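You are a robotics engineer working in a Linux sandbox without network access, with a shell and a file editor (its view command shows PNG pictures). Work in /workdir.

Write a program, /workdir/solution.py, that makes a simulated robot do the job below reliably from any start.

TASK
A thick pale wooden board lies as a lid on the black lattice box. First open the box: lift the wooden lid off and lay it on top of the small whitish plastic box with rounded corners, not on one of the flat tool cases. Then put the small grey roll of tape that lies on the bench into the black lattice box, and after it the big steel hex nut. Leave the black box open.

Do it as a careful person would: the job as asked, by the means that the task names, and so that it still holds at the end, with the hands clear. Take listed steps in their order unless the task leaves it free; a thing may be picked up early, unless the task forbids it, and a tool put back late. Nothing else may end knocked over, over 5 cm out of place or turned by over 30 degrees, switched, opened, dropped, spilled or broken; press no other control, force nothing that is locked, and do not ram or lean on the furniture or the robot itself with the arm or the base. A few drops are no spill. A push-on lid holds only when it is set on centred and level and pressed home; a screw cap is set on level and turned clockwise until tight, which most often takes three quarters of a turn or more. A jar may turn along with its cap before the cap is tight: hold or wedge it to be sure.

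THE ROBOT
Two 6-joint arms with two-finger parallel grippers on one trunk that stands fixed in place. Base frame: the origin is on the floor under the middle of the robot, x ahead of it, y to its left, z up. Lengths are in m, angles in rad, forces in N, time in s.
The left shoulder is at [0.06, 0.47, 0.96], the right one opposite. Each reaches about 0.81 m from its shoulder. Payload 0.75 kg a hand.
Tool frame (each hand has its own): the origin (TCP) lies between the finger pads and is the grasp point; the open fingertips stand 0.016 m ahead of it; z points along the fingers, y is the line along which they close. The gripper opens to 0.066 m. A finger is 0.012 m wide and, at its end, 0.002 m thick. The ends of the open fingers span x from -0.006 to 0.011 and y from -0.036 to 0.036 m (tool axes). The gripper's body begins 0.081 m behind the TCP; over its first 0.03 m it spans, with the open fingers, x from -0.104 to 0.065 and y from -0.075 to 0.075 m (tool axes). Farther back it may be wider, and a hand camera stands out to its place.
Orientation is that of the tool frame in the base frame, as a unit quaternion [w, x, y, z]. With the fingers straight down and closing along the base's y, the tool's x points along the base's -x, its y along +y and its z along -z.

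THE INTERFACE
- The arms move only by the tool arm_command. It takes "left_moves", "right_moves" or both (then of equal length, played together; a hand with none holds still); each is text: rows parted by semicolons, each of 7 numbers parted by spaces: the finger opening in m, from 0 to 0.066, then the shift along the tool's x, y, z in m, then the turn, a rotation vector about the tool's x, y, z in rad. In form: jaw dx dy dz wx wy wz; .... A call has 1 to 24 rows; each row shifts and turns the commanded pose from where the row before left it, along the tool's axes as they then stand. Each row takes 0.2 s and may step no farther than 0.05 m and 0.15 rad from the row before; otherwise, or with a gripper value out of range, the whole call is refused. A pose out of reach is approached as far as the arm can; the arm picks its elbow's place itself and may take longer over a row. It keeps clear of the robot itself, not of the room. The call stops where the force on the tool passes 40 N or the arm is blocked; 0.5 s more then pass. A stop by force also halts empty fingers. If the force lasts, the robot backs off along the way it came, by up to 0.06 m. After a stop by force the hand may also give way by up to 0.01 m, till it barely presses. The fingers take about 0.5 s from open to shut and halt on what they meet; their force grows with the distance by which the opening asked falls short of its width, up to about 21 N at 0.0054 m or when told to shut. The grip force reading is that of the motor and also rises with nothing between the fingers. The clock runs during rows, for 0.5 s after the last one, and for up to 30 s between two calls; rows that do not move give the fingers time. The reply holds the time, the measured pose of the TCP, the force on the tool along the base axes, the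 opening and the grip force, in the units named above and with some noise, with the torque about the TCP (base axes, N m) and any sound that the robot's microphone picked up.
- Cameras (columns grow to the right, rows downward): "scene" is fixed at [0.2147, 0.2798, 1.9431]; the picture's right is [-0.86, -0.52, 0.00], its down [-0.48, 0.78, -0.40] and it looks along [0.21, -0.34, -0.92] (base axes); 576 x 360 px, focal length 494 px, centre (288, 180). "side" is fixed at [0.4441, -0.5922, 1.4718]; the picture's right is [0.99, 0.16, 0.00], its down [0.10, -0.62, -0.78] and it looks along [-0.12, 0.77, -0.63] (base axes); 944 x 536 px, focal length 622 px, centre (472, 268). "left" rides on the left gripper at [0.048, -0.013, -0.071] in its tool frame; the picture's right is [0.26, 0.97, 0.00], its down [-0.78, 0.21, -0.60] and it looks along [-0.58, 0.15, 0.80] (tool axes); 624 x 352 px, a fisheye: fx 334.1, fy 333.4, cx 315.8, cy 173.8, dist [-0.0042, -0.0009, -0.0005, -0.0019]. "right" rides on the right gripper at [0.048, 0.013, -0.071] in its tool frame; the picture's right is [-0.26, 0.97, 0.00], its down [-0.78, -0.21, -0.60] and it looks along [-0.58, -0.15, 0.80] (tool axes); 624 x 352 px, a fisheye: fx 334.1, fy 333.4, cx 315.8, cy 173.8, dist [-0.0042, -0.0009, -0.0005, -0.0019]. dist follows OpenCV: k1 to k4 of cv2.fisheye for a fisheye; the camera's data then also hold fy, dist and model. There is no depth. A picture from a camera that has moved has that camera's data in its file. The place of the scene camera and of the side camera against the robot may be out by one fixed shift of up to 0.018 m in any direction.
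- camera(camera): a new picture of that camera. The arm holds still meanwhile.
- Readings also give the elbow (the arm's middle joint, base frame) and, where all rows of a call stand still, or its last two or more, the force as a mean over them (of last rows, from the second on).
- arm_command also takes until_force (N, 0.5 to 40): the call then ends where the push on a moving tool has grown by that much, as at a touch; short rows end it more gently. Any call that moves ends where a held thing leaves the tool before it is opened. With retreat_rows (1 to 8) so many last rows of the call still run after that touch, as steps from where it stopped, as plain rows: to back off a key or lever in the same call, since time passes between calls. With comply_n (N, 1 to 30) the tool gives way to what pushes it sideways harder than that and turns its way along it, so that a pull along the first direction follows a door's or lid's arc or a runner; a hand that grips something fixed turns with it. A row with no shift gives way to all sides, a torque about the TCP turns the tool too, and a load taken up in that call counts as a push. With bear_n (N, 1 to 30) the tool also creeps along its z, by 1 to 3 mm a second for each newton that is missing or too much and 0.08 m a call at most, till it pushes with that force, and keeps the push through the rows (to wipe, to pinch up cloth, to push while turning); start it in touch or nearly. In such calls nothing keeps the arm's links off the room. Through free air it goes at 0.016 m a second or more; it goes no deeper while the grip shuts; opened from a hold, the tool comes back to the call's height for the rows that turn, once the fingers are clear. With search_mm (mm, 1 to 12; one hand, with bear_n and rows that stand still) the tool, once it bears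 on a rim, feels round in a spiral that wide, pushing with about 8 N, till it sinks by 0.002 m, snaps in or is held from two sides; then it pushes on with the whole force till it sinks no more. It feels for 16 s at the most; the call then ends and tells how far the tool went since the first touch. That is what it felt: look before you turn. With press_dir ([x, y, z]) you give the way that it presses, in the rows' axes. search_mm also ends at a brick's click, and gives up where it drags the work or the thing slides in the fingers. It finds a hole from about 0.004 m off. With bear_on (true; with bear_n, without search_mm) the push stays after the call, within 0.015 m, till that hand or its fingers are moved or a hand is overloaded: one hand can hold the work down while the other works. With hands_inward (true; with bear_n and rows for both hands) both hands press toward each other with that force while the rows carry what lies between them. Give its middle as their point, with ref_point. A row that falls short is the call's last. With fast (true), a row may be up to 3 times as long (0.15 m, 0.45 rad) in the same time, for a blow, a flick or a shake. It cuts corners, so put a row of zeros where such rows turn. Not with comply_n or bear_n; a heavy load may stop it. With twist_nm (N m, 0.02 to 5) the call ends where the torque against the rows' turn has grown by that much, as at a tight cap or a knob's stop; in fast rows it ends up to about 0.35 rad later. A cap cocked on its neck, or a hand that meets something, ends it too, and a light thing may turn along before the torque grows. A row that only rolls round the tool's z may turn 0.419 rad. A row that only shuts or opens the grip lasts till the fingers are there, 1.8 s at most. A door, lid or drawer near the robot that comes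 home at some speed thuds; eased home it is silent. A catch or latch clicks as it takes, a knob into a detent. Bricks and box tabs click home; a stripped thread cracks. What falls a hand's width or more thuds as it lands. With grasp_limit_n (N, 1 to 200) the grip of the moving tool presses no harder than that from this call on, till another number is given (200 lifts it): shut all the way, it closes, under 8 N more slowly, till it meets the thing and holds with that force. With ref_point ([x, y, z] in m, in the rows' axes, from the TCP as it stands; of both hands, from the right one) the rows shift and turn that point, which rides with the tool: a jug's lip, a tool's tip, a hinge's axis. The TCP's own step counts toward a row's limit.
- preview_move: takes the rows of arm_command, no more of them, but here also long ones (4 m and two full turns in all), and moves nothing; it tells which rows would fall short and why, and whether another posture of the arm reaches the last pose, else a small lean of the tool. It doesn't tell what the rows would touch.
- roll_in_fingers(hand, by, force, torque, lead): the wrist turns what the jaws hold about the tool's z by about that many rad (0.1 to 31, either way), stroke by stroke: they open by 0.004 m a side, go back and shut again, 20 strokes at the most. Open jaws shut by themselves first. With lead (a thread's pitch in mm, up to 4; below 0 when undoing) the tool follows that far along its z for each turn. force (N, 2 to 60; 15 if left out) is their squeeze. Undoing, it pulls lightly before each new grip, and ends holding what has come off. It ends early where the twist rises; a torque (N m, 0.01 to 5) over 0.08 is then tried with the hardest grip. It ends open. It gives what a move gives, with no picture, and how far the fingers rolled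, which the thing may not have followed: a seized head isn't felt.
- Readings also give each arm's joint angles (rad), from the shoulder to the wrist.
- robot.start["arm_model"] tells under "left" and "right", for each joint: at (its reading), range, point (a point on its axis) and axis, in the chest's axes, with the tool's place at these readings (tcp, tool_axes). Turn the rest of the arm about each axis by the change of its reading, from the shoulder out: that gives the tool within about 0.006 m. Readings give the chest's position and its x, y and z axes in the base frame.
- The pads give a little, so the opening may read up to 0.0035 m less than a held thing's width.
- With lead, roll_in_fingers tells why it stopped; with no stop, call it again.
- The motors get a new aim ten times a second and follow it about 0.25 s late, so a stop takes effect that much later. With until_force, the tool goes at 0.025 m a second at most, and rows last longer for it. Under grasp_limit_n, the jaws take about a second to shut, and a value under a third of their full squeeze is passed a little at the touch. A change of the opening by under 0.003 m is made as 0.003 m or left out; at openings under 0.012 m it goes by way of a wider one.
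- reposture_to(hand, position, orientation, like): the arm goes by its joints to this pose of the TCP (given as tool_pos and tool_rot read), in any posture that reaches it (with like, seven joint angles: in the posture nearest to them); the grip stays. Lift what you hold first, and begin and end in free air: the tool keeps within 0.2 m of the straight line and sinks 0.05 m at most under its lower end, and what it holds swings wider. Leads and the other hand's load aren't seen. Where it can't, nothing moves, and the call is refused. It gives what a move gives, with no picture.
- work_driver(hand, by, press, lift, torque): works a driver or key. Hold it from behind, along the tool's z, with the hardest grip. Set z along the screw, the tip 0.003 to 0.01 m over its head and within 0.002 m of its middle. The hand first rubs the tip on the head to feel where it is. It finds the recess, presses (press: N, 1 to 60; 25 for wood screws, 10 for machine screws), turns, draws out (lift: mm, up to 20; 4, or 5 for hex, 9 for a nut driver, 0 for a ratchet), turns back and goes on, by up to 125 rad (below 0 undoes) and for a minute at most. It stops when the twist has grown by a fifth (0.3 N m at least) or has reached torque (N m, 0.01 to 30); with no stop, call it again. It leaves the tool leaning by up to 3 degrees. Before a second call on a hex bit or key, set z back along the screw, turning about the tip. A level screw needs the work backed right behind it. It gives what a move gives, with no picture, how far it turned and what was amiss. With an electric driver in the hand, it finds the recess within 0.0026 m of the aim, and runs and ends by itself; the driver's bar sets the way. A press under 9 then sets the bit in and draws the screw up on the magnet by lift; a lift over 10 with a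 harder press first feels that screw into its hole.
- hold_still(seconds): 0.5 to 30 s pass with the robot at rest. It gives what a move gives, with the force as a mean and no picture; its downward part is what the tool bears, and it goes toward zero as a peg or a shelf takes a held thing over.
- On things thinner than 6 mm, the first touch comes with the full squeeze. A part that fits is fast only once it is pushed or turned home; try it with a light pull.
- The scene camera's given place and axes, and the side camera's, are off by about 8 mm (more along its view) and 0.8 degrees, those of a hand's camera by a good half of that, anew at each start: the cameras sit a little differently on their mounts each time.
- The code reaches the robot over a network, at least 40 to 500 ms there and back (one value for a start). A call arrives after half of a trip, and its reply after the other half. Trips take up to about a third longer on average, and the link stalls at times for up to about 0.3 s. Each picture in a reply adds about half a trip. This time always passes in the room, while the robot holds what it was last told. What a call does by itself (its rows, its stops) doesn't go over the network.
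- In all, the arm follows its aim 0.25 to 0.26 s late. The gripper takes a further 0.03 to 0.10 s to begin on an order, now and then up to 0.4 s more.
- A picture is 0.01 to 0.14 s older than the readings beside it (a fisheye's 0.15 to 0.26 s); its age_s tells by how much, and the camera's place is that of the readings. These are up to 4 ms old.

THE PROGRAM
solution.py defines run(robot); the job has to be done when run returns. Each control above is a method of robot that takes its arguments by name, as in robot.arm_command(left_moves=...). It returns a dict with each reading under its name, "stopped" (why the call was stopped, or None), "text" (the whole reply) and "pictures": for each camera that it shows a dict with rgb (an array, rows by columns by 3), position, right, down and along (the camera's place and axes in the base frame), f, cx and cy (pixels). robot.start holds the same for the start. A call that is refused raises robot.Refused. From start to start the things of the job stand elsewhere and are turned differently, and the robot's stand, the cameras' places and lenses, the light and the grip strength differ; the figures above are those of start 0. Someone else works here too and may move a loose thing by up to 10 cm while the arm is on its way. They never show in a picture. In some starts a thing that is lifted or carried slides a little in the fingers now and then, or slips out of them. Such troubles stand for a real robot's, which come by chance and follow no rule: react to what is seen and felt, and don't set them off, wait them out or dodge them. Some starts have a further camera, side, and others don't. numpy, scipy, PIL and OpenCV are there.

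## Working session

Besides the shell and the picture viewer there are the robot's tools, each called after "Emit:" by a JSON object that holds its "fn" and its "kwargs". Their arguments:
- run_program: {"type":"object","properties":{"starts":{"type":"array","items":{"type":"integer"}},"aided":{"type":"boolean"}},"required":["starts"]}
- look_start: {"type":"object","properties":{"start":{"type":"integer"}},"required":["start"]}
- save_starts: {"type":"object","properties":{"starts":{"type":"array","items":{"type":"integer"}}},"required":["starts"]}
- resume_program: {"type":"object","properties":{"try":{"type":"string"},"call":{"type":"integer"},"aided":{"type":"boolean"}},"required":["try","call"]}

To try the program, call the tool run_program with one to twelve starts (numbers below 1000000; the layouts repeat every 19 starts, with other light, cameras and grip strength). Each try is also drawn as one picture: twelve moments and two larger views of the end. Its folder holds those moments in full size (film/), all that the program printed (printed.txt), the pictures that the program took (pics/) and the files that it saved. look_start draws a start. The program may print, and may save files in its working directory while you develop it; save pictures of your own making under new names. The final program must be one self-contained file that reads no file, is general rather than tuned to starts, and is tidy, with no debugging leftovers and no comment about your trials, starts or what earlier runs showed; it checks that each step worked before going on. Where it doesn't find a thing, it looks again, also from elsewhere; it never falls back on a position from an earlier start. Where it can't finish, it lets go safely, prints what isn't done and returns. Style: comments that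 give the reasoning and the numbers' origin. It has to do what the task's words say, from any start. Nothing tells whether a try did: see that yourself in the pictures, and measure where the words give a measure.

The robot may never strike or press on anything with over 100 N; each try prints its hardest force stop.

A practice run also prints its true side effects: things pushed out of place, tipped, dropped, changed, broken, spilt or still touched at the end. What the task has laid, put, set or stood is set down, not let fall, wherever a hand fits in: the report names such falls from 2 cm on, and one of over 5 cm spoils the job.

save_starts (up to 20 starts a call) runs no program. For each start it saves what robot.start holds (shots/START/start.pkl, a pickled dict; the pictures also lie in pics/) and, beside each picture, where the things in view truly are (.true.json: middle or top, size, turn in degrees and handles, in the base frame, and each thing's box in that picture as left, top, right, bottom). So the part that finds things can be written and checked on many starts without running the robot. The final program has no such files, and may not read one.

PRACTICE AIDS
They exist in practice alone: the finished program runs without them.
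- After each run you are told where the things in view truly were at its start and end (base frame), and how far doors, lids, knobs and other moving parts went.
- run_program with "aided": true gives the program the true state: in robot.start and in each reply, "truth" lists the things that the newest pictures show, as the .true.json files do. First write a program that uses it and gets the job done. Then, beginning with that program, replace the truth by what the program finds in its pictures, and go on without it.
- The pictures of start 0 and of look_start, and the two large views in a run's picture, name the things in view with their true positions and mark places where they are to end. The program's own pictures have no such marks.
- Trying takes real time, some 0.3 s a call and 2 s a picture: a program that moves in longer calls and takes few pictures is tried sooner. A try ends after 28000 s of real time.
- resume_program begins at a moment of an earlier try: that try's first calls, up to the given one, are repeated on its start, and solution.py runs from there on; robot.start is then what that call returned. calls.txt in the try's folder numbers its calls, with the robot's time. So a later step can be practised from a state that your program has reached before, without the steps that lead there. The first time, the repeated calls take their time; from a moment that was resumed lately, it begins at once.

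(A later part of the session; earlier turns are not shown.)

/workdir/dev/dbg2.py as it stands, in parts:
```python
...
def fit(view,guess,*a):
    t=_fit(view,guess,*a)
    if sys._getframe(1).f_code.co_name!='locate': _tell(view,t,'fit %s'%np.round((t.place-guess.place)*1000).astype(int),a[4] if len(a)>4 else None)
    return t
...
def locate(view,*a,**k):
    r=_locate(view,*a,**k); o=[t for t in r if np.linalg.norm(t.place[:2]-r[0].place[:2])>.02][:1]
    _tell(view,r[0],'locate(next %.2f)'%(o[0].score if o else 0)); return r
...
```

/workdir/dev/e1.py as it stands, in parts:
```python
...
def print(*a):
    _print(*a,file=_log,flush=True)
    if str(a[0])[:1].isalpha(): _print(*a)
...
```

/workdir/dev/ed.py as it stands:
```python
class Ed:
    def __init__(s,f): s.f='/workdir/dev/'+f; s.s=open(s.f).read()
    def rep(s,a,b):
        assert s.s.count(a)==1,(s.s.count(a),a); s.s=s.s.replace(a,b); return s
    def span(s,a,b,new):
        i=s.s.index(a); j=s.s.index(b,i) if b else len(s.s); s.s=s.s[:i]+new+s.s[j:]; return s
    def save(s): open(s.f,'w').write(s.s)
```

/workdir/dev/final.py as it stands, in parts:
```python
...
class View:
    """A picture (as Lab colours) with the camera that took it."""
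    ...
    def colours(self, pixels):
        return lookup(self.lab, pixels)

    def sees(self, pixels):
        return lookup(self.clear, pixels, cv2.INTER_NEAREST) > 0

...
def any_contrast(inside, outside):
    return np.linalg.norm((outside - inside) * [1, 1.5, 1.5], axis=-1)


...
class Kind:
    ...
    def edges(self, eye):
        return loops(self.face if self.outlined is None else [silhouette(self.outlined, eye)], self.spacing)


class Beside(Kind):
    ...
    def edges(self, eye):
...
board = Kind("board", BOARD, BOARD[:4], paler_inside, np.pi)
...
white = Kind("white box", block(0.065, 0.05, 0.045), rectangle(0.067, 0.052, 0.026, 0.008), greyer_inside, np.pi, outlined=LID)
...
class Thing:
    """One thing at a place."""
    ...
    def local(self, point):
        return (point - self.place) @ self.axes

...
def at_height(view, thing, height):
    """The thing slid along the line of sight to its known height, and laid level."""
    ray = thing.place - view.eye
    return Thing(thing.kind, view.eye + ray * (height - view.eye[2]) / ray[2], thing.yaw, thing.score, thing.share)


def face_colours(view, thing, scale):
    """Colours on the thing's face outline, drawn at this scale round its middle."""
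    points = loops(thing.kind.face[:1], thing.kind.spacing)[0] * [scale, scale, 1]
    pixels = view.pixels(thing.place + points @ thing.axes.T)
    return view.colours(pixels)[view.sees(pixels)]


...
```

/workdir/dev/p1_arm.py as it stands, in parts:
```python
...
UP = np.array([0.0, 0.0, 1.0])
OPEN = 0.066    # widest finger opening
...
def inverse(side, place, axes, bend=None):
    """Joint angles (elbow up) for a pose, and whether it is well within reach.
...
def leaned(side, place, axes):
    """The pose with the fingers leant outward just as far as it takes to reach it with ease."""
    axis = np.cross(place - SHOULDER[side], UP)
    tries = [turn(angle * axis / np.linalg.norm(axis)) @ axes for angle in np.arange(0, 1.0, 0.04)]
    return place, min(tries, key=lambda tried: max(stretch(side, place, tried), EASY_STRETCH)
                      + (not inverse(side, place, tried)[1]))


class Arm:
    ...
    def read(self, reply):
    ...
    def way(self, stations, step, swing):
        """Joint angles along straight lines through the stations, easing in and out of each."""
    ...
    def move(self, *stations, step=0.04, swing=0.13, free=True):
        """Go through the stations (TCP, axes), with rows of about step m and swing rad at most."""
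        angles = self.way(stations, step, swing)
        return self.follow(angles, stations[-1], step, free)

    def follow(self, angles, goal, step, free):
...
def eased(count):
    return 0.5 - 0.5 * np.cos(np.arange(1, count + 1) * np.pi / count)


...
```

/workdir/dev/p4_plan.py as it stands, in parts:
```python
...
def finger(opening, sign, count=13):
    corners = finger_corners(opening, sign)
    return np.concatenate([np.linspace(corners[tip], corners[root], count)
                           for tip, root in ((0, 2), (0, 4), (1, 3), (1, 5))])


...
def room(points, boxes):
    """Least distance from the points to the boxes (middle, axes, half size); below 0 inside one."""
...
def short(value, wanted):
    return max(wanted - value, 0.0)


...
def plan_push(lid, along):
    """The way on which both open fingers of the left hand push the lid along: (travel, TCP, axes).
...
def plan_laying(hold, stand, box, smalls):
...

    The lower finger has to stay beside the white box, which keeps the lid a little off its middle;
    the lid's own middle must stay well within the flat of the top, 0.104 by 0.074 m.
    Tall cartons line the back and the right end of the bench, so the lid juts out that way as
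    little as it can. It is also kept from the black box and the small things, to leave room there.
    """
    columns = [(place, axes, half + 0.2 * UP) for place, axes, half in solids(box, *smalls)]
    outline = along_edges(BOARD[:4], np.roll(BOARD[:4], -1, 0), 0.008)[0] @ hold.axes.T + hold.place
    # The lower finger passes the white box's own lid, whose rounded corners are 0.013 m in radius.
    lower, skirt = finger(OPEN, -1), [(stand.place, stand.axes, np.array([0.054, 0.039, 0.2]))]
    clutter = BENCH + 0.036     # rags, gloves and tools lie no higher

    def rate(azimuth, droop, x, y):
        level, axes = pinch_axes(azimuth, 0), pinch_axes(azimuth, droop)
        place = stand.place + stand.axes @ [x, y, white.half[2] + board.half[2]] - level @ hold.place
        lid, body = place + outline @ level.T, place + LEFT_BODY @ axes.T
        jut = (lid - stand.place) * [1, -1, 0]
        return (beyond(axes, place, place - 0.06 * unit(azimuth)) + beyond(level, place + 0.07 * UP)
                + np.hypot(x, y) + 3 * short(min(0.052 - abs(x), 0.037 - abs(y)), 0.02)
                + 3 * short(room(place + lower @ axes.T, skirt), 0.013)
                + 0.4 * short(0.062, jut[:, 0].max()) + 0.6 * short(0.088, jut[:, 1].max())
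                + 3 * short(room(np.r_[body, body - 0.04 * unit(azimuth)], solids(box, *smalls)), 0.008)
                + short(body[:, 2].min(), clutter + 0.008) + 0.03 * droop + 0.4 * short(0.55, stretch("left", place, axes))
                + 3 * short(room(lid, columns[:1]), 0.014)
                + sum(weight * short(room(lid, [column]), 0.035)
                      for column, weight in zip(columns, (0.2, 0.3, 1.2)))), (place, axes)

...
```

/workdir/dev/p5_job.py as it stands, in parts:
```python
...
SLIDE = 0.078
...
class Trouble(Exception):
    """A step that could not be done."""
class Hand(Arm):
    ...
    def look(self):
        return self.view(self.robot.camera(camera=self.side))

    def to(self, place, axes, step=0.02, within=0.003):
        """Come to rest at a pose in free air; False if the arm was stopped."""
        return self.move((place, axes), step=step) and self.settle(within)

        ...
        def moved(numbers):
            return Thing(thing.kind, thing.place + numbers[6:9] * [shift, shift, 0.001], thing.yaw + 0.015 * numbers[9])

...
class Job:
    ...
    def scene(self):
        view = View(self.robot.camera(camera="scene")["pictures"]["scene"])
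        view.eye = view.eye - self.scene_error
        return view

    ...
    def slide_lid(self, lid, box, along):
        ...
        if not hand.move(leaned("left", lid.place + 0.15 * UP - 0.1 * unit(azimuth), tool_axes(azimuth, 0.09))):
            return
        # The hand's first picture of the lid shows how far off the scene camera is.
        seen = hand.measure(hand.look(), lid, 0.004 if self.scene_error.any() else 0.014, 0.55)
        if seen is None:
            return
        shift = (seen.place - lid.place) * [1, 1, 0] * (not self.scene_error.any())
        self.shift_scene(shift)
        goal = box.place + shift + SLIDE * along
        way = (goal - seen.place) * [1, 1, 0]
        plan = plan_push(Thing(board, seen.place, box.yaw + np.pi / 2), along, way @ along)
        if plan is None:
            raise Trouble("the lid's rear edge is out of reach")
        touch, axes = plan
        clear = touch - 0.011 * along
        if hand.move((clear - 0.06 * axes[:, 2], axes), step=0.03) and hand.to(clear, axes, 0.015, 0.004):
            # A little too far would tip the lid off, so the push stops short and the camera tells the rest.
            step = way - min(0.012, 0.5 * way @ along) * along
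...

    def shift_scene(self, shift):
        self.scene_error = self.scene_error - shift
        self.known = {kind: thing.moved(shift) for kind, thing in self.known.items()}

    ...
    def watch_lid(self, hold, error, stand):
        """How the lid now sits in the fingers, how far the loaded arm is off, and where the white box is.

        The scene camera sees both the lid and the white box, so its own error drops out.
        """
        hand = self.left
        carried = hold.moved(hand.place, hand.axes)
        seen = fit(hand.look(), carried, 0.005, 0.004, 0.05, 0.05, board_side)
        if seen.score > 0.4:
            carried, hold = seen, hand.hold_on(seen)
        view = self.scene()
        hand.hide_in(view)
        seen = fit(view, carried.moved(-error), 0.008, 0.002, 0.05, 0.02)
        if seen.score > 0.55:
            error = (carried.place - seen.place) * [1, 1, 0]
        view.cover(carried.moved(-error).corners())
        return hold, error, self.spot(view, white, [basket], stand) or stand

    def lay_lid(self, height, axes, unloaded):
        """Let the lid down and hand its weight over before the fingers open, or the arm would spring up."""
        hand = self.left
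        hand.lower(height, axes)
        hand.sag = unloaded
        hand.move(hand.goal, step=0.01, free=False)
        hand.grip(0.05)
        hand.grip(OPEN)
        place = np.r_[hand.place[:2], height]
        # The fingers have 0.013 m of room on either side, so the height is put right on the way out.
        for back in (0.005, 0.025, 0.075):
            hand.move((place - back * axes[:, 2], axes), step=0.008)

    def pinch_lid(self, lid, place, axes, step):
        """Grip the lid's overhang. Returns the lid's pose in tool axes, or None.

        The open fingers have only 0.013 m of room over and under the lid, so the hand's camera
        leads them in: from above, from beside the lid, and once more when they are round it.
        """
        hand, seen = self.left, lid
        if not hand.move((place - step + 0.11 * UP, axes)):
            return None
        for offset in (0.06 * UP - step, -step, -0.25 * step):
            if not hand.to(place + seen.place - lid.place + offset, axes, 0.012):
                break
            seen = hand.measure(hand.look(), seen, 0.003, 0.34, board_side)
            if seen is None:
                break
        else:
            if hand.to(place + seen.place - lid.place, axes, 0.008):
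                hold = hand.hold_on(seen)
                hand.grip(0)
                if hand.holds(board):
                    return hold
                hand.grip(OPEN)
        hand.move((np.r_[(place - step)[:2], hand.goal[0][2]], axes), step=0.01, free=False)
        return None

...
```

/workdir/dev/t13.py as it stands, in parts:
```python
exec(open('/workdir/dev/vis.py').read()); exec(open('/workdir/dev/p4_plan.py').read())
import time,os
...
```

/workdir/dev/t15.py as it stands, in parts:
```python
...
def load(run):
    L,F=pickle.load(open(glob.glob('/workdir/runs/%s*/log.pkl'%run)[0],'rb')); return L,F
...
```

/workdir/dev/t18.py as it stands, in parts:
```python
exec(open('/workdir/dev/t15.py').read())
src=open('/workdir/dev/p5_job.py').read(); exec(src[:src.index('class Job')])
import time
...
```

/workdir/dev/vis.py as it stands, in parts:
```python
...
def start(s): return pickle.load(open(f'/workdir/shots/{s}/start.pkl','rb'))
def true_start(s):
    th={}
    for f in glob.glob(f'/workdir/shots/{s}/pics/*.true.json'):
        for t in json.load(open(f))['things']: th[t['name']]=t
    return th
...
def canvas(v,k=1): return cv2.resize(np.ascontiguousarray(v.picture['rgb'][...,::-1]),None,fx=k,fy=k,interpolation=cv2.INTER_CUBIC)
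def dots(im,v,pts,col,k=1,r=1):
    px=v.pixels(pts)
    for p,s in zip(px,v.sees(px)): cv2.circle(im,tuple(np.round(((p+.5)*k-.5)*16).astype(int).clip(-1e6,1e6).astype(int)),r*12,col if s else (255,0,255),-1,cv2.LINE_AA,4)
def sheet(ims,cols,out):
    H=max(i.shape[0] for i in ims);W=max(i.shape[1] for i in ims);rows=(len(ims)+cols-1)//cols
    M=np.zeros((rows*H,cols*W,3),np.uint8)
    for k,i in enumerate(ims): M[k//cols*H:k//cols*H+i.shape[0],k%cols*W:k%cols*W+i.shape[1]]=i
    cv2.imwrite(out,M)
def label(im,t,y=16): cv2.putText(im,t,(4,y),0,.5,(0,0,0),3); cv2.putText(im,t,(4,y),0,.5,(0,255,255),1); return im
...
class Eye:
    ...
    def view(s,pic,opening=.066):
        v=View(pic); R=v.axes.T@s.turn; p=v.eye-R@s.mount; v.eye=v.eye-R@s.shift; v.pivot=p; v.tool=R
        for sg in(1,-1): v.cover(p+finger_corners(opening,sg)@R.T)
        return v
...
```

```bash
cd /workdir/dev; cat > e2.py <<'EOF'
from ed import Ed
j=Ed('p5_job.py')
j.span('''        goal = box.place + shift + SLIDE * along
''','    def shift_scene','''        way = plan_push(Thing(board, seen.place, box.yaw + np.pi / 2), along)
        if way is None:
            raise Trouble("the lid's rear edge is out of reach")
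        travels = np.array([travel for travel, _, _ in way])

        def pose(travel):
            return way[np.abs(travels - travel).argmin()][1:]

        place, axes = pose(-0.011)
        if hand.move((place - 0.06 * axes[:, 2], axes), step=0.03) and hand.to(place, axes, 0.015, 0.004):
            hand.sense[2], done = 0, -0.011
            missing = (box.place + shift - seen.place) @ along + SLIDE
            rear = seen.place @ along - board.half[1]
            # The soft arm trails its command. Its readings tell where the fingers have got to,
            # less the 0.004 m that they give way unseen; the next overview has the last word.
            goal, step = rear + missing + 0.004, missing + 0.011
            for _ in range(3):
                poses = [pose(done + u * step) for u in eased(int(step / 0.005) + 2)]
                done += step
                pushed = hand.follow([inverse("left", *p)[0] for p in poses], poses[-1], 0.01, False)
                tips = hand.place + np.r_[finger(OPEN, 1, 61), finger(OPEN, -1, 61)] @ hand.axes.T
                tips = tips[tips[:, 2] < seen.place[2] + board.half[2]]
                step = min(goal - (tips @ along).max(), 0.012) if pushed and len(tips) else 0
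                if step < 0.002:
                    break
            place, axes = hand.goal[0] - 0.015 * along, hand.goal[1]
        hand.move((place, axes), leaned("left", place + 0.05 * UP, axes), step=0.012, free=False)

''')
j.span('''        carried = hold.moved(hand.place, hand.axes)
        seen = fit(hand.look()''','''        view = self.scene()
        hand.hide_in''','''        carried = hold.moved(hand.place, hand.axes)
''')
j.save()
EOF
python e2.py; sed -i 's/P=plan_push(lid,u,.078); o=.*/o="%2d"%s/' t13.py; Q=1 python t13.py
```

```text
 0 | lev 0.37 pinch dr  6 in -39/82 az -39 r 41 d 50 cl 131 | a0 -69 dr  7 q2 1.24 lay az -62 off   7 -13 fin  2 cart  13  63 bask 164 rag 11
 1 | lev 0.40 pinch dr  6 in  20/60 az 20 r 41 d 34 cl 25 | a0 -69 dr  6 q2 1.62 lay az -70 off   5 -10 fin  2 cart  44  77 bask 180 rag 10
 2 | lev 0.33 pinch dr  6 in -39/80 az -40 r 41 d 50 cl 131 | a0 -45 dr  6 q2 1.05 lay az -44 off   1  12 fin  2 cart  17  40 bask 192 rag 10
 3 | lev 0.34 pinch dr  6 in -39/80 az -39 r 41 d 49 cl 143 | a0 -45 dr  7 q2 1.50 lay az -50 off   3 -17 fin  2 cart  43  38 bask  99 rag 11
 4 | lev 0.37 pinch dr  6 in -19/58 az -20 r 41 d 34 cl 114 | a0 -20 dr  8 q2 1.39 lay az -19 off   2 -11 fin  2 cart 183   6 bask  32 rag 12
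 5 | lev 0.40 pinch dr  6 in  16/56 az 16 r 41 d 32 cl 48 | a0   7 dr  8 q2 1.05 lay az  10 off   2   8 fin  2 cart 184  37 bask  21 rag 12
 6 | lev 0.41 pinch dr  6 in -48/82 az -49 r 41 d 49 cl 163 | a0 -37 dr  7 q2 1.44 lay az -35 off  -1 -17 fin  2 cart  65  29 bask  44 rag 11
 7 | lev 0.33 pinch dr  6 in -41/82 az -40 r 41 d 50 cl 131 | a0 -41 dr  7 q2 1.29 lay az -35 off   0 -15 fin  2 cart  43  42 bask 166 rag 11
 8 | lev 0.42 pinch dr  6 in -57/82 az -57 r 42 d 50 cl 186 | a0 -45 dr  7 q2 1.17 lay az -50 off  -3   8 fin  2 cart  43  66 bask 111 rag 11
 9 | lev 0.33 pinch dr  6 in -32/70 az -32 r 41 d 41 cl 126 | a0 -32 dr  8 q2 1.93 lay az -32 off  -3  13 fin  2 cart 194  53 bask  23 rag 12
10 | lev 0.43 pinch dr  6 in -50/84 az -50 r 44 d 50 cl 155 | a0 -72 dr  7 q2 1.37 lay az -74 off  -5   9 fin  2 cart   7  48 bask  90 rag 11
11 | lev 0.33 pinch dr  6 in -29/66 az -29 r 41 d 39 cl 124 | a0 -29 dr  7 q2 1.78 lay az -24 off   1 -15 fin  2 cart 173  54 bask  35 rag 12
12 | lev 0.30 pinch dr  6 in -30/68 az -30 r 41 d 40 cl 125 | a0 -30 dr  8 q2 1.82 lay az -27 off   0 -13 fin  2 cart 154  53 bask  58 rag 12
13 | lev 0.33 pinch dr  6 in -30/68 az -30 r 41 d 40 cl 125 | a0 -30 dr  8 q2 1.36 lay az -26 off  -1 -14 fin  2 cart  92  24 bask 116 rag 12
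14 | lev 0.30 pinch dr  6 in -33/72 az -33 r 41 d 43 cl 127 | a0 -33 dr  6 q2 1.37 lay az -28 off   0  15 fin  2 cart  44 111 bask 167 rag 12
15 | lev 0.40 pinch dr  6 in -39/80 az -40 r 41 d 50 cl 131 | a0 -54 dr  6 q2 0.98 lay az -51 off  32 -15 fin  7 cart  28  47 bask 164 rag  9
16 | lev 0.30 pinch dr  6 in -28/66 az -28 r 41 d 38 cl 123 | a0 -28 dr  8 q2 1.41 lay az -15 off -27 -17 fin  2 cart 104  44 bask  88 rag 12
17 | lev 0.30 pinch dr  6 in -34/72 az -34 r 41 d 43 cl 127 | a0 -38 dr  6 q2 1.08 lay az -23 off -23   0 fin  2 cart  13  92 bask 185 rag 29
18 | lev 0.33 pinch dr  6 in -41/84 az -42 r 43 d 51 cl 133 | a0 -44 dr  7 q2 1.46 lay az -38 off  -1  14 fin  2 cart  88  63 bask 123 rag 12
```

```bash
cd /workdir/dev; cat > e3.py <<'EOF'
from ed import Ed
p=Ed('p4_plan.py')
p.rep('''    # The lower finger passes the white box's own lid, whose rounded corners are 0.013 m in radius.
    lower, skirt = finger(OPEN, -1), [(stand.place, stand.axes, np.array([0.054, 0.039, 0.2]))]
''','''    # The lower finger opens down past the rim of the white box's own lid; a touch would drag that box along.
    lower, skirt = finger(OPEN, -1), [(stand.place, stand.axes, np.array([0.067, 0.052, 0.2]))]
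''')
p.rep("0.037 - abs(y)), 0.02)","0.037 - abs(y)), 0.018)")
p.rep("3 * short(room(place + lower @ axes.T, skirt), 0.013)","5 * short(room(place + lower @ axes.T, skirt), 0.006)")
p.save()
j=Ed('p5_job.py')
j.span('''        place = np.r_[hand.place[:2], height]
''','    def pinch_lid','''        # The fingers have 0.013 m of room on either side of the lid, and draw back midway in it.
        place = np.r_[hand.goal[0][:2], height + 0.002]
        hand.move((place - 0.025 * axes[:, 2], axes), step=0.008, free=False)
        hand.move((place - 0.075 * axes[:, 2], axes), step=0.012, free=False)

''')
j.save()
EOF
python e3.py; python t13.py
```

```text
 0 | lev 0.43 pinch dr  6 in  17/56 az 11 r 41 d 30 cl 58 | a0 -76 dr  8 q2 1.12 lay az -79 off   7 -13 fin  8 cart  42  79 bask 194 rag 13
       | ln  0 tape tilt  0 q6 -1.4 cl 21 set -49 ask  0 cl 15 | ln  7 nut tilt 46 q6 -1.5 cl  4 set  51 ask 22 cl 10 9.1s
 1 | lev 0.39 pinch dr  6 in  15/56 az 15 r 41 d 32 cl 34 | a0 -76 dr  7 q2 1.62 lay az -74 off   7 -15 fin  8 cart  49  80 bask 175 rag 11
       | ln -0 tape tilt  0 q6 -1.6 cl 21 set -48 ask  0 cl 16 | ln -0 nut tilt  0 q6 -0.5 cl 32 set  13 ask  2 cl 10 9.1s
 2 | lev 0.33 pinch dr  6 in -39/80 az -40 r 41 d 50 cl 131 | a0 -45 dr  8 q2 1.06 lay az -42 off   2  17 fin  8 cart  20  46 bask 191 rag 12
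       | ln  0 tape tilt  0 q6  0.1 cl  9 set  38 ask  4 cl 15 | ln  0 nut tilt  0 q6 -0.8 cl  6 set -26 ask  2 cl  9 9.0s
 3 | lev 0.34 pinch dr  6 in -37/82 az -37 r 42 d 50 cl 139 | a0 -43 dr  7 q2 1.47 lay az -44 off   1 -19 fin  8 cart  42  34 bask  96 rag 12
       | ln -0 tape tilt  0 q6  1.2 cl 28 set  48 ask  5 cl 16 | ln  0 nut tilt  7 q6 -1.5 cl 20 set -23 ask  2 cl 10 9.4s
 4 | lev 0.37 pinch dr  6 in -20/58 az -20 r 41 d 34 cl 114 | a0 -20 dr  8 q2 1.41 lay az -20 off   4 -18 fin  8 cart 181  14 bask  35 rag 12
       | ln -0 tape tilt  2 q6 -1.6 cl 17 set -48 ask  4 cl 14 | ln -0 nut tilt  0 q6  0.9 cl 28 set  42 ask 16 cl 11 9.0s
 5 | lev 0.38 pinch dr  6 in   8/52 az  8 r 41 d 30 cl 64 | a0   8 dr  8 q2 1.08 lay az   8 off  -3  14 fin  8 cart 181  39 bask  35 rag 12
       | ln -0 tape tilt 15 q6  1.7 cl 20 set -46 ask  3 cl 16 | ln -0 nut tilt  0 q6  0.1 cl 22 set  17 ask  3 cl  9 8.6s
 6 | lev 0.40 pinch dr  6 in -49/82 az -49 r 41 d 49 cl 163 | a0 -28 dr  8 q2 1.36 lay az -28 off  -5 -19 fin  8 cart  63  26 bask  33 rag 13
       | ln  0 tape tilt  0 q6 -0.6 cl 21 set -50 ask 11 cl 14 | ln -0 nut tilt  0 q6 -0.5 cl 46 set  28 ask 18 cl  7 8.2s
 7 | lev 0.33 pinch dr  6 in -32/70 az -32 r 41 d 41 cl 126 | a0 -32 dr  7 q2 1.11 lay az -25 off  -0 -17 fin  8 cart  41  42 bask 163 rag 11
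       | ln -0 tape tilt  0 q6  0.6 cl 21 set -48 ask  0 cl 17 | ln  0 nut tilt  9 q6 -1.6 cl 20 set  35 ask  3 cl 10 8.3s
 8 | lev 0.42 pinch dr  6 in -57/82 az -57 r 42 d 50 cl 186 | a0 -45 dr  7 q2 1.21 lay az -50 off  -6  14 fin  8 cart  47  71 bask 107 rag 11
       | ln  0 tape tilt  1 q6 -1.1 cl 20 set  55 ask  7 cl 11 | ln -0 nut tilt  0 q6  0.1 cl 27 set -49 ask 28 cl  9 8.8s
 9 | lev 0.33 pinch dr  6 in -33/72 az -34 r 41 d 43 cl 127 | a0 -34 dr  8 q2 1.91 lay az -29 off  -3  17 fin  8 cart 193  51 bask  17 rag 13
       | ln  0 tape tilt 30 q6  1.2 cl 13 set -34 ask  8 cl 16 | ln  0 nut tilt  0 q6  0.1 cl 23 set  37 ask  8 cl  9 9.0s
10 | lev 0.43 pinch dr  6 in -50/84 az -50 r 44 d 50 cl 156 | a0 -75 dr  8 q2 1.41 lay az -73 off  -7  14 fin  8 cart  14  50 bask  87 rag 12
       | ln -0 tape tilt  0 q6 -0.9 cl 21 set  47 ask 10 cl 16 | ln  0 nut tilt  0 q6  0.7 cl 67 set -37 ask 32 cl  3 9.2s
11 | lev 0.38 pinch dr  6 in   9/54 az  9 r 41 d 30 cl 63 | a0   8 dr  8 q2 1.15 lay az   6 off   0 -12 fin  8 cart 174  59 bask  38 rag 12
       | ln  0 tape tilt 24 q6  1.4 cl 19 set -43 ask  6 cl 15 | ln -0 nut tilt  0 q6  0.7 cl 20 set  17 ask  3 cl 10 9.5s
12 | lev 0.30 pinch dr  6 in -28/66 az -28 r 41 d 38 cl 123 | a0 -28 dr  8 q2 1.75 lay az -22 off   2 -17 fin  8 cart 150  53 bask  55 rag 12
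       | ln  0 tape tilt 21 q6  1.6 cl 20 set -48 ask 12 cl 15 | ln -0 nut tilt  9 q6 -0.9 cl 20 set  27 ask  2 cl 10 9.1s
13 | lev 0.34 pinch dr  6 in -24/62 az -24 r 41 d 36 cl 120 | a0 -24 dr  6 q2 1.20 lay az -17 off  -1 -17 fin  8 cart  89  23 bask 113 rag 10
       | ln -0 tape tilt  0 q6 -1.5 cl 21 set -48 ask  2 cl 16 | ln -0 nut tilt  0 q6  1.3 cl 12 set  34 ask  7 cl 10 9.1s
14 | lev 0.30 pinch dr  6 in -27/64 az -27 r 41 d 37 cl 122 | a0 -26 dr  7 q2 1.18 lay az -20 off   1  17 fin  8 cart  43 111 bask 164 rag 26
       | ln  0 tape tilt  0 q6 -1.4 cl 21 set -47 ask  1 cl 16 | ln -0 nut tilt  0 q6 -0.2 cl 36 set  29 ask  1 cl 10 9.0s
15 | lev 0.40 pinch dr  6 in -39/82 az -40 r 41 d 50 cl 131 | a0 -53 dr  6 q2 0.98 lay az -52 off  33 -11 fin  8 cart  25  49 bask 165 rag 10
       | ln -0 tape tilt 13 q6  0.7 cl 20 set  44 ask 13 cl 15 | ln  0 nut tilt  8 q6 -0.8 cl 20 set -52 ask 15 cl 10 9.3s
16 | lev 0.30 pinch dr  6 in -20/58 az -20 r 41 d 34 cl 114 | a0 -19 dr  7 q2 1.23 lay az  -8 off -31 -19 fin  8 cart 102  48 bask  91 rag 11
       | ln -0 tape tilt  6 q6  1.0 cl 20 set  43 ask  1 cl 14 | ln -11 nut tilt 11 q6 -1.9 cl  2 set -36 ask  8 cl  9 9.3s
17 | lev 0.30 pinch dr  6 in -34/72 az -34 r 41 d 43 cl 127 | a0 -34 dr  7 q2 1.07 lay az -22 off -28   1 fin  8 cart  15  95 bask 182 rag 32
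       | ln -0 tape tilt  0 q6  0.2 cl 12 set  42 ask  0 cl 17 | ln  0 nut tilt  0 q6  1.4 cl 37 set -18 ask  1 cl 10 9.1s
18 | lev 0.33 pinch dr  6 in -36/74 az -35 r 41 d 44 cl 128 | a0 -35 dr  7 q2 1.28 lay az -28 off  -1  17 fin  8 cart  86  63 bask 119 rag 11
       | ln -0 tape tilt  0 q6  0.8 cl 21 set  29 ask  1 cl 16 | ln  0 nut tilt  0 q6  1.6 cl 39 set -37 ask  0 cl 10 9.5s
```

```bash
cd /workdir/dev; cat > t17.py <<'EOF'
exec(open('/workdir/dev/vis.py').read())
import sys
AREA=(0.2,-0.38),(0.72,0.38); N={board:'shelf board',basket:'plastic basket',white:'screw assortment box',tape:'tape roll',nut:'hex nut'}
out=[]
for s in range(int(sys.argv[1]),59,2):
    st=start(s); T=true_start(s); v=View(st['pictures']['scene'])
    for k in (white,tape,nut,board):
        c=np.array(T[N[k]]['centre'])
        F=locate(v,k,c[2],*AREA)
        for t in F:
            t2=at_height(v,t,c[2]); ok=np.linalg.norm(t2.place-c)<.045
            ins=np.concatenate([face_colours(v,t,sc) for sc in ((.85,) if k is tape else (.7,) if k is nut else (.3,.55,.8))]); o=face_colours(v,t,1.5 if k in(tape,nut) else 1.25)
            if len(ins) and len(o): out.append((s,k.name,ok,t.score,t2.place[:2],np.median(ins,0),np.percentile(ins,85,0)-np.percentile(ins,15,0),np.median(o,0),np.median(v.lab.reshape(-1,3),0),t2.place-c))
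pickle.dump(out,open('f17_%s.pkl'%sys.argv[1],'wb'))
EOF
(python t17.py 0 & python t17.py 1; wait); cat > t18.py <<'EOF'
import pickle,numpy as np
np.set_printoptions(precision=2,suppress=True,linewidth=200)
O=sum([pickle.load(open('f17_%d.pkl'%i,'rb')) for i in(0,1)],[])
for k in('white box','tape','nut','board'):
    best={}
    for o in O:
        if o[1]==k and o[2] and o[3]>best.get(o[0],(0,0,0,0))[3]: best[o[0]]=o
    B=list(best.values()); q=lambda i:np.percentile([o[i] for o in B],[0,10,50,90,100],axis=0).T
    print(k,len(B),'score',q(3)); print(' in',*q(5)); print(' spread',*q(6)); print(' in-out',*np.percentile([o[5]-o[7] for o in B],[0,10,50,90,100],axis=0).T); print(' err',*(1e3*q(9)[:2]))
    for o in sorted([o for o in O if o[1]==k and not o[2]],key=lambda o:-o[3])[:8]: print('   false',o[0],'%.2f'%o[3],o[4],o[5],o[6],o[5]-o[7],'true %.2f'%best.get(o[0],(0,0,0,0))[3])
EOF
python t18.py
```

```text
white box 59 score [0.5  0.58 0.67 0.73 0.76]
 in [74.17 80.29 89.32 96.66 99.76] [-3.9  -2.44 -0.58  0.57  1.54] [-4.36 -0.69  2.3   5.12  7.04]
 spread [ 0.2   0.76  2.82 14.95 47.07] [0.36 0.47 0.76 1.33 4.32] [0.37 0.56 1.28 3.58 5.23]
 in-out [ 8.66 10.41 19.35 29.14 33.3 ] [-8.82 -7.06 -5.44 -4.5  -2.68] [-19.09 -16.11 -12.11  -9.74  -4.72]
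 err [-26.04 -16.76  -2.64  11.22  17.47] [-29.29 -15.16   3.96  14.85  26.53]
   false 25 0.60 [0.35 0.23] [87.64  0.15 -0.03] [4.05 0.51 0.55] [ 22.07  -2.79 -10.59] true 0.62
   false 22 0.58 [0.31 0.22] [99.58 -0.07  0.3 ] [1.51 0.26 0.82] [ 20.25  -2.55 -12.13] true 0.58
   false 7 0.58 [0.36 0.22] [97.07 -2.26  2.32] [5.12 0.93 0.79] [37.56 -0.11 -7.66] true 0.63
   false 48 0.57 [0.39 0.26] [91.87 -1.93 -4.46] [4.36 0.64 0.72] [ 23.16  -1.61 -10.03] true 0.74
   false 55 0.57 [0.32 0.25] [97.8  -0.59  2.12] [4.1  0.32 1.23] [24.71 -1.2  -4.67] true 0.66
   false 48 0.56 [0.39 0.23] [91.66 -1.93 -4.41] [3.88 0.73 0.75] [ 21.07  -1.73 -10.36] true 0.74
   false 16 0.56 [0.33 0.23] [99.57 -0.16  0.23] [1.63 0.41 0.57] [ 52.42  -1.3  -14.3 ] true 0.67
   false 25 0.56 [0.35 0.25] [88.1   0.12  0.02] [5.65 0.5  0.54] [24.62 -2.15 -8.87] true 0.62
tape 59 score [0.51 0.64 0.68 0.71 0.72]
 in [62.79 71.09 78.99 86.65 94.64] [-3.4  -1.59 -0.05  1.19  2.35] [-4.79 -4.05 -0.16  3.01  3.93]
 spread [ 1.18  1.66  2.85  5.01 16.49] [0.31 0.36 0.57 0.95 1.33] [0.52 0.8  1.4  2.12 3.71]
 in-out [ 4.93  6.16  8.87 13.46 23.09] [-7.24 -6.15 -4.59 -3.58 -3.04] [-22.63 -19.24 -14.08 -11.27  -9.64]
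 err [-27.46 -16.25  -2.1   10.3   19.47] [-28.12 -16.15   2.48  13.68  28.09]
   false 26 0.39 [0.3  0.34] [69.15  1.31  0.72] [63.92  2.94 12.36] [42.21 -0.37 -1.56] true 0.51
   false 31 0.38 [ 0.42 -0.22] [43.15 -0.98 -1.61] [46.28  1.14  3.41] [32.48 -1.7  -5.58] true 0.69
   false 35 0.38 [ 0.27 -0.09] [76.62  1.12 11.9 ] [30.93 39.79 23.53] [12.97  0.58  5.78] true 0.67
   false 55 0.38 [ 0.3  -0.08] [64.62  3.62  7.75] [40.08 14.09 16.72] [6.65 3.77 5.82] true 0.68
   false 16 0.38 [ 0.29 -0.1 ] [81.28  1.82 11.69] [43.73 35.21 23.49] [12.21  0.84 -0.36] true 0.72
   false 15 0.38 [ 0.34 -0.19] [71.57  2.22 10.84] [19.64  6.14 17.85] [10.26 -2.39 -5.23] true 0.66
   false 14 0.37 [ 0.28 -0.15] [63.12  3.89  9.87] [53.43 12.3  11.82] [16.    3.11  8.67] true 0.71
   false 12 0.37 [ 0.27 -0.08] [87.39  1.    2.89] [22.93  6.29 11.78] [60.23 -0.56 -0.71] true 0.71
nut 59 score [0.43 0.5  0.57 0.65 0.69]
 in [63.64 70.51 89.56 97.99 99.6 ] [-2.77 -0.82  0.26  1.42  2.54] [-5.68 -1.4   0.87  3.34  4.18]
 spread [ 0.23  1.42  3.57  9.47 11.43] [0.17 0.26 0.61 1.36 1.77] [ 0.17  0.63  1.34  3.4  11.57]
 in-out [-2.64  3.18 16.24 22.99 30.29] [-8.2  -6.7  -4.86 -2.8  -1.96] [-25.33 -21.24 -15.02  -8.42  -4.36]
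 err [-23.93 -17.59  -2.47  11.62  18.79] [-30.02 -16.27   2.82  13.91  25.56]
   false 55 0.46 [ 0.3 -0.1] [39.38 12.04 12.44] [16.2  22.33 12.21] [-24.85  -5.04  -7.51] true 0.65
   false 24 0.44 [ 0.33 -0.14] [27.86 10.84  5.29] [12.26 11.07  4.35] [-30.85 -12.21 -18.27] true 0.62
   false 47 0.43 [ 0.35 -0.11] [33.   10.55  5.75] [12.04 10.96  4.04] [-30.65  -8.96 -19.23] true 0.49
   false 8 0.43 [ 0.32 -0.15] [22.64 11.09  7.42] [10.86 12.79  3.02] [-32.37  -9.49 -14.45] true 0.52
   false 47 0.43 [ 0.35 -0.11] [32.87 10.33  5.74] [12.11 11.18  4.2 ] [-30.86  -8.25 -19.32] true 0.49
   false 54 0.43 [ 0.28 -0.1 ] [25.71 11.84  6.97] [10.96 13.37  4.83] [-33.97  -8.31 -17.98] true 0.60
   false 21 0.43 [ 0.28 -0.14] [33.18 11.21  3.86] [15.07 15.03  6.73] [-33.01  -8.44 -16.59] true 0.50
   false 42 0.43 [ 0.34 -0.15] [22.75 13.01  7.82] [11.68 12.83  6.4 ] [-29.85  -6.99 -15.42] true 0.62
board 59 score [0.7  0.76 0.85 0.88 0.89]
 in [74.72 85.18 92.67 97.83 99.67] [-4.7  -2.79 -0.95  0.76  1.48] [ 1.75  6.49 12.12 16.21 18.77]
 spread [ 0.4   2.36  2.92  4.22 30.05] [0.38 0.47 0.96 1.88 2.8 ] [2.48 3.37 4.48 6.57 8.44]
 in-out [17.23 22.54 38.86 57.09 63.33] [-8.85 -6.17 -3.7  -1.28 -0.34] [-12.02  -4.83   5.73  12.05  14.84]
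 err [-28.9  -17.36  -4.9    9.45  17.77] [-30.16 -15.64   2.01  11.8   26.75]
   false 21 0.65 [0.3  0.18] [94.56  0.03 -0.06] [55.8   1.88 11.33] [ 35.77  -1.87 -10.44] true 0.89
   false 14 0.65 [0.3  0.24] [93.94 -0.67  0.93] [18.46  0.86  2.68] [67.74 -4.51 -8.89] true 0.77
   false 34 0.64 [0.38 0.18] [86.51  0.52  2.57] [13.5   1.95  4.51] [62.16 -4.15 -7.91] true 0.86
   false 20 0.64 [0.33 0.19] [91.11 -1.78  0.45] [12.57  1.13  2.57] [45.15 -1.53 -7.18] true 0.87
   false 16 0.63 [0.33 0.23] [98.91 -0.1   0.4 ] [53.84  1.56 14.65] [ 23.81  -0.13 -11.53] true 0.87
   false 37 0.62 [0.29 0.23] [96.8  -0.02  1.17] [15.46  0.79  3.89] [68.59 -2.91 -6.23] true 0.87
   false 49 0.62 [0.33 0.24] [81.19 -0.45  2.37] [12.09  1.76  4.28] [54.68 -4.4  -9.7 ] true 0.86
   false 39 0.61 [0.31 0.26] [93.91 -0.41  2.35] [19.45  0.9   1.52] [47.23 -1.84 -1.61] true 0.81
```

```bash
cd /workdir/dev; cat > t17.py <<'EOF'
exec(open('/workdir/dev/vis.py').read())
import sys
AREA=(0.2,-0.38),(0.72,0.38); N={board:'shelf board',basket:'plastic basket',white:'screw assortment box',tape:'tape roll',nut:'hex nut'}
def weakest(view,thing,n):
    points,directions=thing.kind.edges(thing.local(view.eye))
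    pixels=view.pixels(thing.place+points@thing.axes.T)
    tangent=view.pixels(thing.place+(points+1e-4*directions)@thing.axes.T)-pixels
    outward=tangent[:,::-1]*[1,-1]/np.linalg.norm(tangent,axis=1)[:,None]
    c=any_contrast(view.colours(pixels-2*outward),view.colours(pixels+2*outward))
    c=np.where(view.sees(pixels),c/(c+8),.5); k=len(c)//n
    return np.convolve(np.r_[c,c[:k]],np.ones(k)/k,'valid').min()
out=[]
for s in range(int(sys.argv[1]),59,2):
    st=start(s); T=true_start(s); v=View(st['pictures']['scene'])
    for k in (white,board):
        c=np.array(T[N[k]]['centre'])
        F=locate(v,k,c[2],*AREA)
        for t in F:
            t2=at_height(v,t,c[2]); ok=np.linalg.norm(t2.place-c)<.045
            out.append((s,k.name,ok,t.score,t2.place[:2],weakest(v,t,4),weakest(v,t,6),t.place[2]-c[2]))
pickle.dump(out,open('f17b_%s.pkl'%sys.argv[1],'wb'))
EOF
(python t17.py 0 & python t17.py 1; wait); cat > t18.py <<'EOF'
import pickle,numpy as np
np.set_printoptions(precision=2,suppress=True,linewidth=200)
O=sum([pickle.load(open('f17b_%d.pkl'%i,'rb')) for i in(0,1)],[])
for k in('white box','board'):
    best={}
    for o in O:
        if o[1]==k and o[2] and o[3]>best.get(o[0],(0,0,0,0))[3]: best[o[0]]=o
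    B=list(best.values()); q=lambda i:np.percentile([o[i] for o in B],[0,5,10,50,90,100],axis=0).T
    print(k,len(B),'score',q(3),'w4',q(5),'w6',q(6),'dz',q(7)*1e3)
    for o in sorted(B,key=lambda o:o[5])[:5]: print('   true',o[0],np.array([o[3],o[5],o[6],o[7]*1e3]))
    Fa=[o for o in O if o[1]==k and not o[2]]
    for o in sorted(Fa,key=lambda o:-o[3])[:6]+sorted(Fa,key=lambda o:-o[3]-o[5])[:6]: print('   false',o[0],o[4],np.array([o[3],o[5],o[6],o[7]*1e3]))
EOF
python t18.py
```

```text
white box 59 score [0.5  0.56 0.58 0.67 0.73 0.76] w4 [0.3  0.4  0.49 0.6  0.71 0.76] w6 [0.2  0.31 0.42 0.58 0.69 0.76] dz [-3.4   0.24  1.6   4.84 10.35 12.1 ]
   true 45 [0.54 0.3  0.29 3.87]
   true 12 [0.58 0.33 0.2  0.27]
   true 49 [0.6  0.39 0.31 3.54]
   true 58 [ 0.58  0.4   0.31 10.79]
   true 57 [0.52 0.43 0.33 2.  ]
   false 25 [0.35 0.23] [0.6  0.58 0.52 9.33]
   false 22 [0.31 0.22] [ 0.58  0.57  0.52 15.58]
   false 7 [0.36 0.22] [ 0.58  0.54  0.47 16.07]
   false 48 [0.39 0.26] [0.57 0.26 0.16 0.96]
   false 55 [0.32 0.25] [0.57 0.18 0.13 1.93]
   false 48 [0.39 0.23] [0.56 0.34 0.24 3.78]
   false 25 [0.35 0.23] [0.6  0.58 0.52 9.33]
   false 22 [0.31 0.22] [ 0.58  0.57  0.52 15.58]
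   false 29 [0.36 0.2 ] [ 0.55  0.59  0.53 12.76]
   false 6 [0.37 0.22] [ 0.56  0.58  0.53 13.38]
   false 55 [0.32 0.23] [ 0.54  0.59  0.57 14.58]
   false 7 [0.36 0.22] [ 0.58  0.54  0.47 16.07]
board 59 score [0.7  0.74 0.76 0.85 0.88 0.89] w4 [0.39 0.44 0.63 0.74 0.8  0.84] w6 [0.21 0.32 0.57 0.72 0.79 0.83] dz [-2.85  1.06  2.6   7.98 13.81 17.69]
   true 12 [0.71 0.39 0.25 9.31]
   true 31 [ 0.71  0.43  0.32 13.17]
   true 32 [ 0.7   0.44  0.21 13.8 ]
   true 17 [0.75 0.44 0.21 2.53]
   true 8 [0.81 0.62 0.62 1.67]
   false 21 [0.3  0.18] [0.65 0.55 0.42 6.92]
   false 14 [0.3  0.24] [0.65 0.54 0.49 7.85]
   false 34 [0.38 0.18] [0.64 0.51 0.43 7.9 ]
   false 20 [0.33 0.19] [ 0.64  0.55  0.42 -1.42]
   false 16 [0.33 0.23] [ 0.63  0.55  0.44 -3.68]
   false 37 [0.29 0.23] [0.62 0.51 0.42 9.73]
   false 21 [0.3  0.18] [0.65 0.55 0.42 6.92]
   false 20 [0.33 0.19] [ 0.64  0.55  0.42 -1.42]
   false 14 [0.3  0.24] [0.65 0.54 0.49 7.85]
   false 16 [0.33 0.23] [ 0.63  0.55  0.44 -3.68]
   false 55 [0.29 0.2 ] [ 0.58  0.57  0.46 -5.46]
   false 34 [0.38 0.18] [0.64 0.51 0.43 7.9 ]
```

```bash
cd /workdir/dev; cat > t19.py <<'EOF'
exec(open('/workdir/dev/vis.py').read())
AREA=(0.2,-0.38),(0.72,0.38); ims=[]
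for s in (25,22,7,48):
    st=start(s); v=View(st['pictures']['scene']); im=canvas(v,2)
    for t in locate(v,white,.855,*AREA)[:3]:
        dots(im,v,t.place+white.edges(t.local(v.eye))[0]@t.axes.T,(0,0,255),2)
    ims.append(label(im[100:620,200:1000].copy(),str(s)))
    if s==25: print([(t['name'],t['centre'],t['size']) for t in true_start(s).values()])
sheet(ims,2,'m1.png')
EOF
python t19.py
```

```text
Traceback (most recent call last):
  File "/workdir/dev/t19.py", line 8, in <module>
    if s==25: print([(t['name'],t['centre'],t['size']) for t in true_start(s).values()])
                                            ~^^^^^^^^
KeyError: 'size'
```

View /workdir/dev/m1.png

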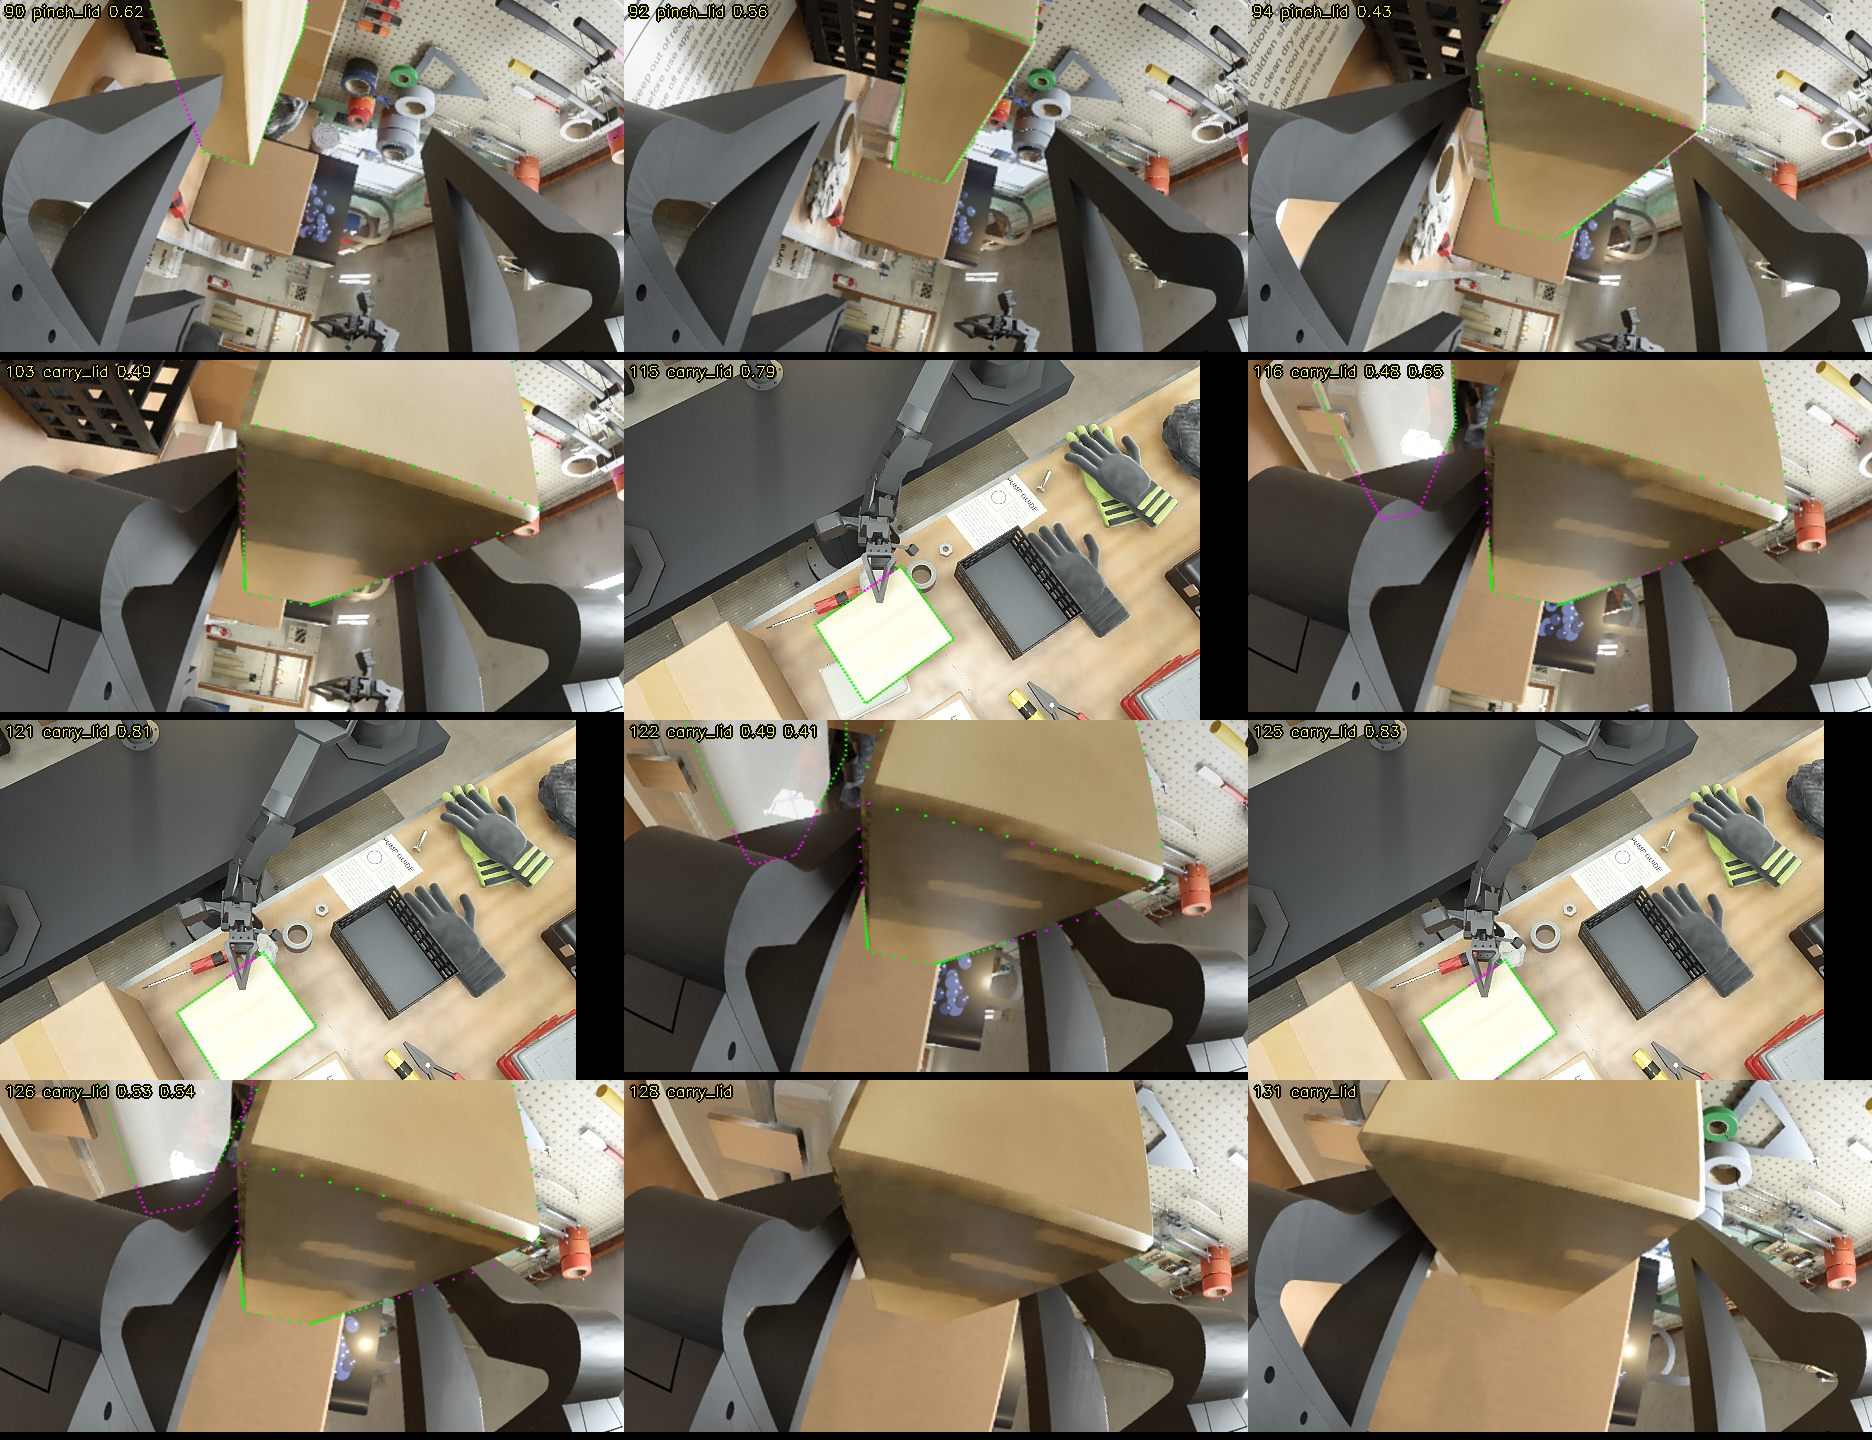

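```bash
cd /workdir/dev; sed -i '/if s==25/d' t19.py; python t19.py
```

```text
(no output)
```

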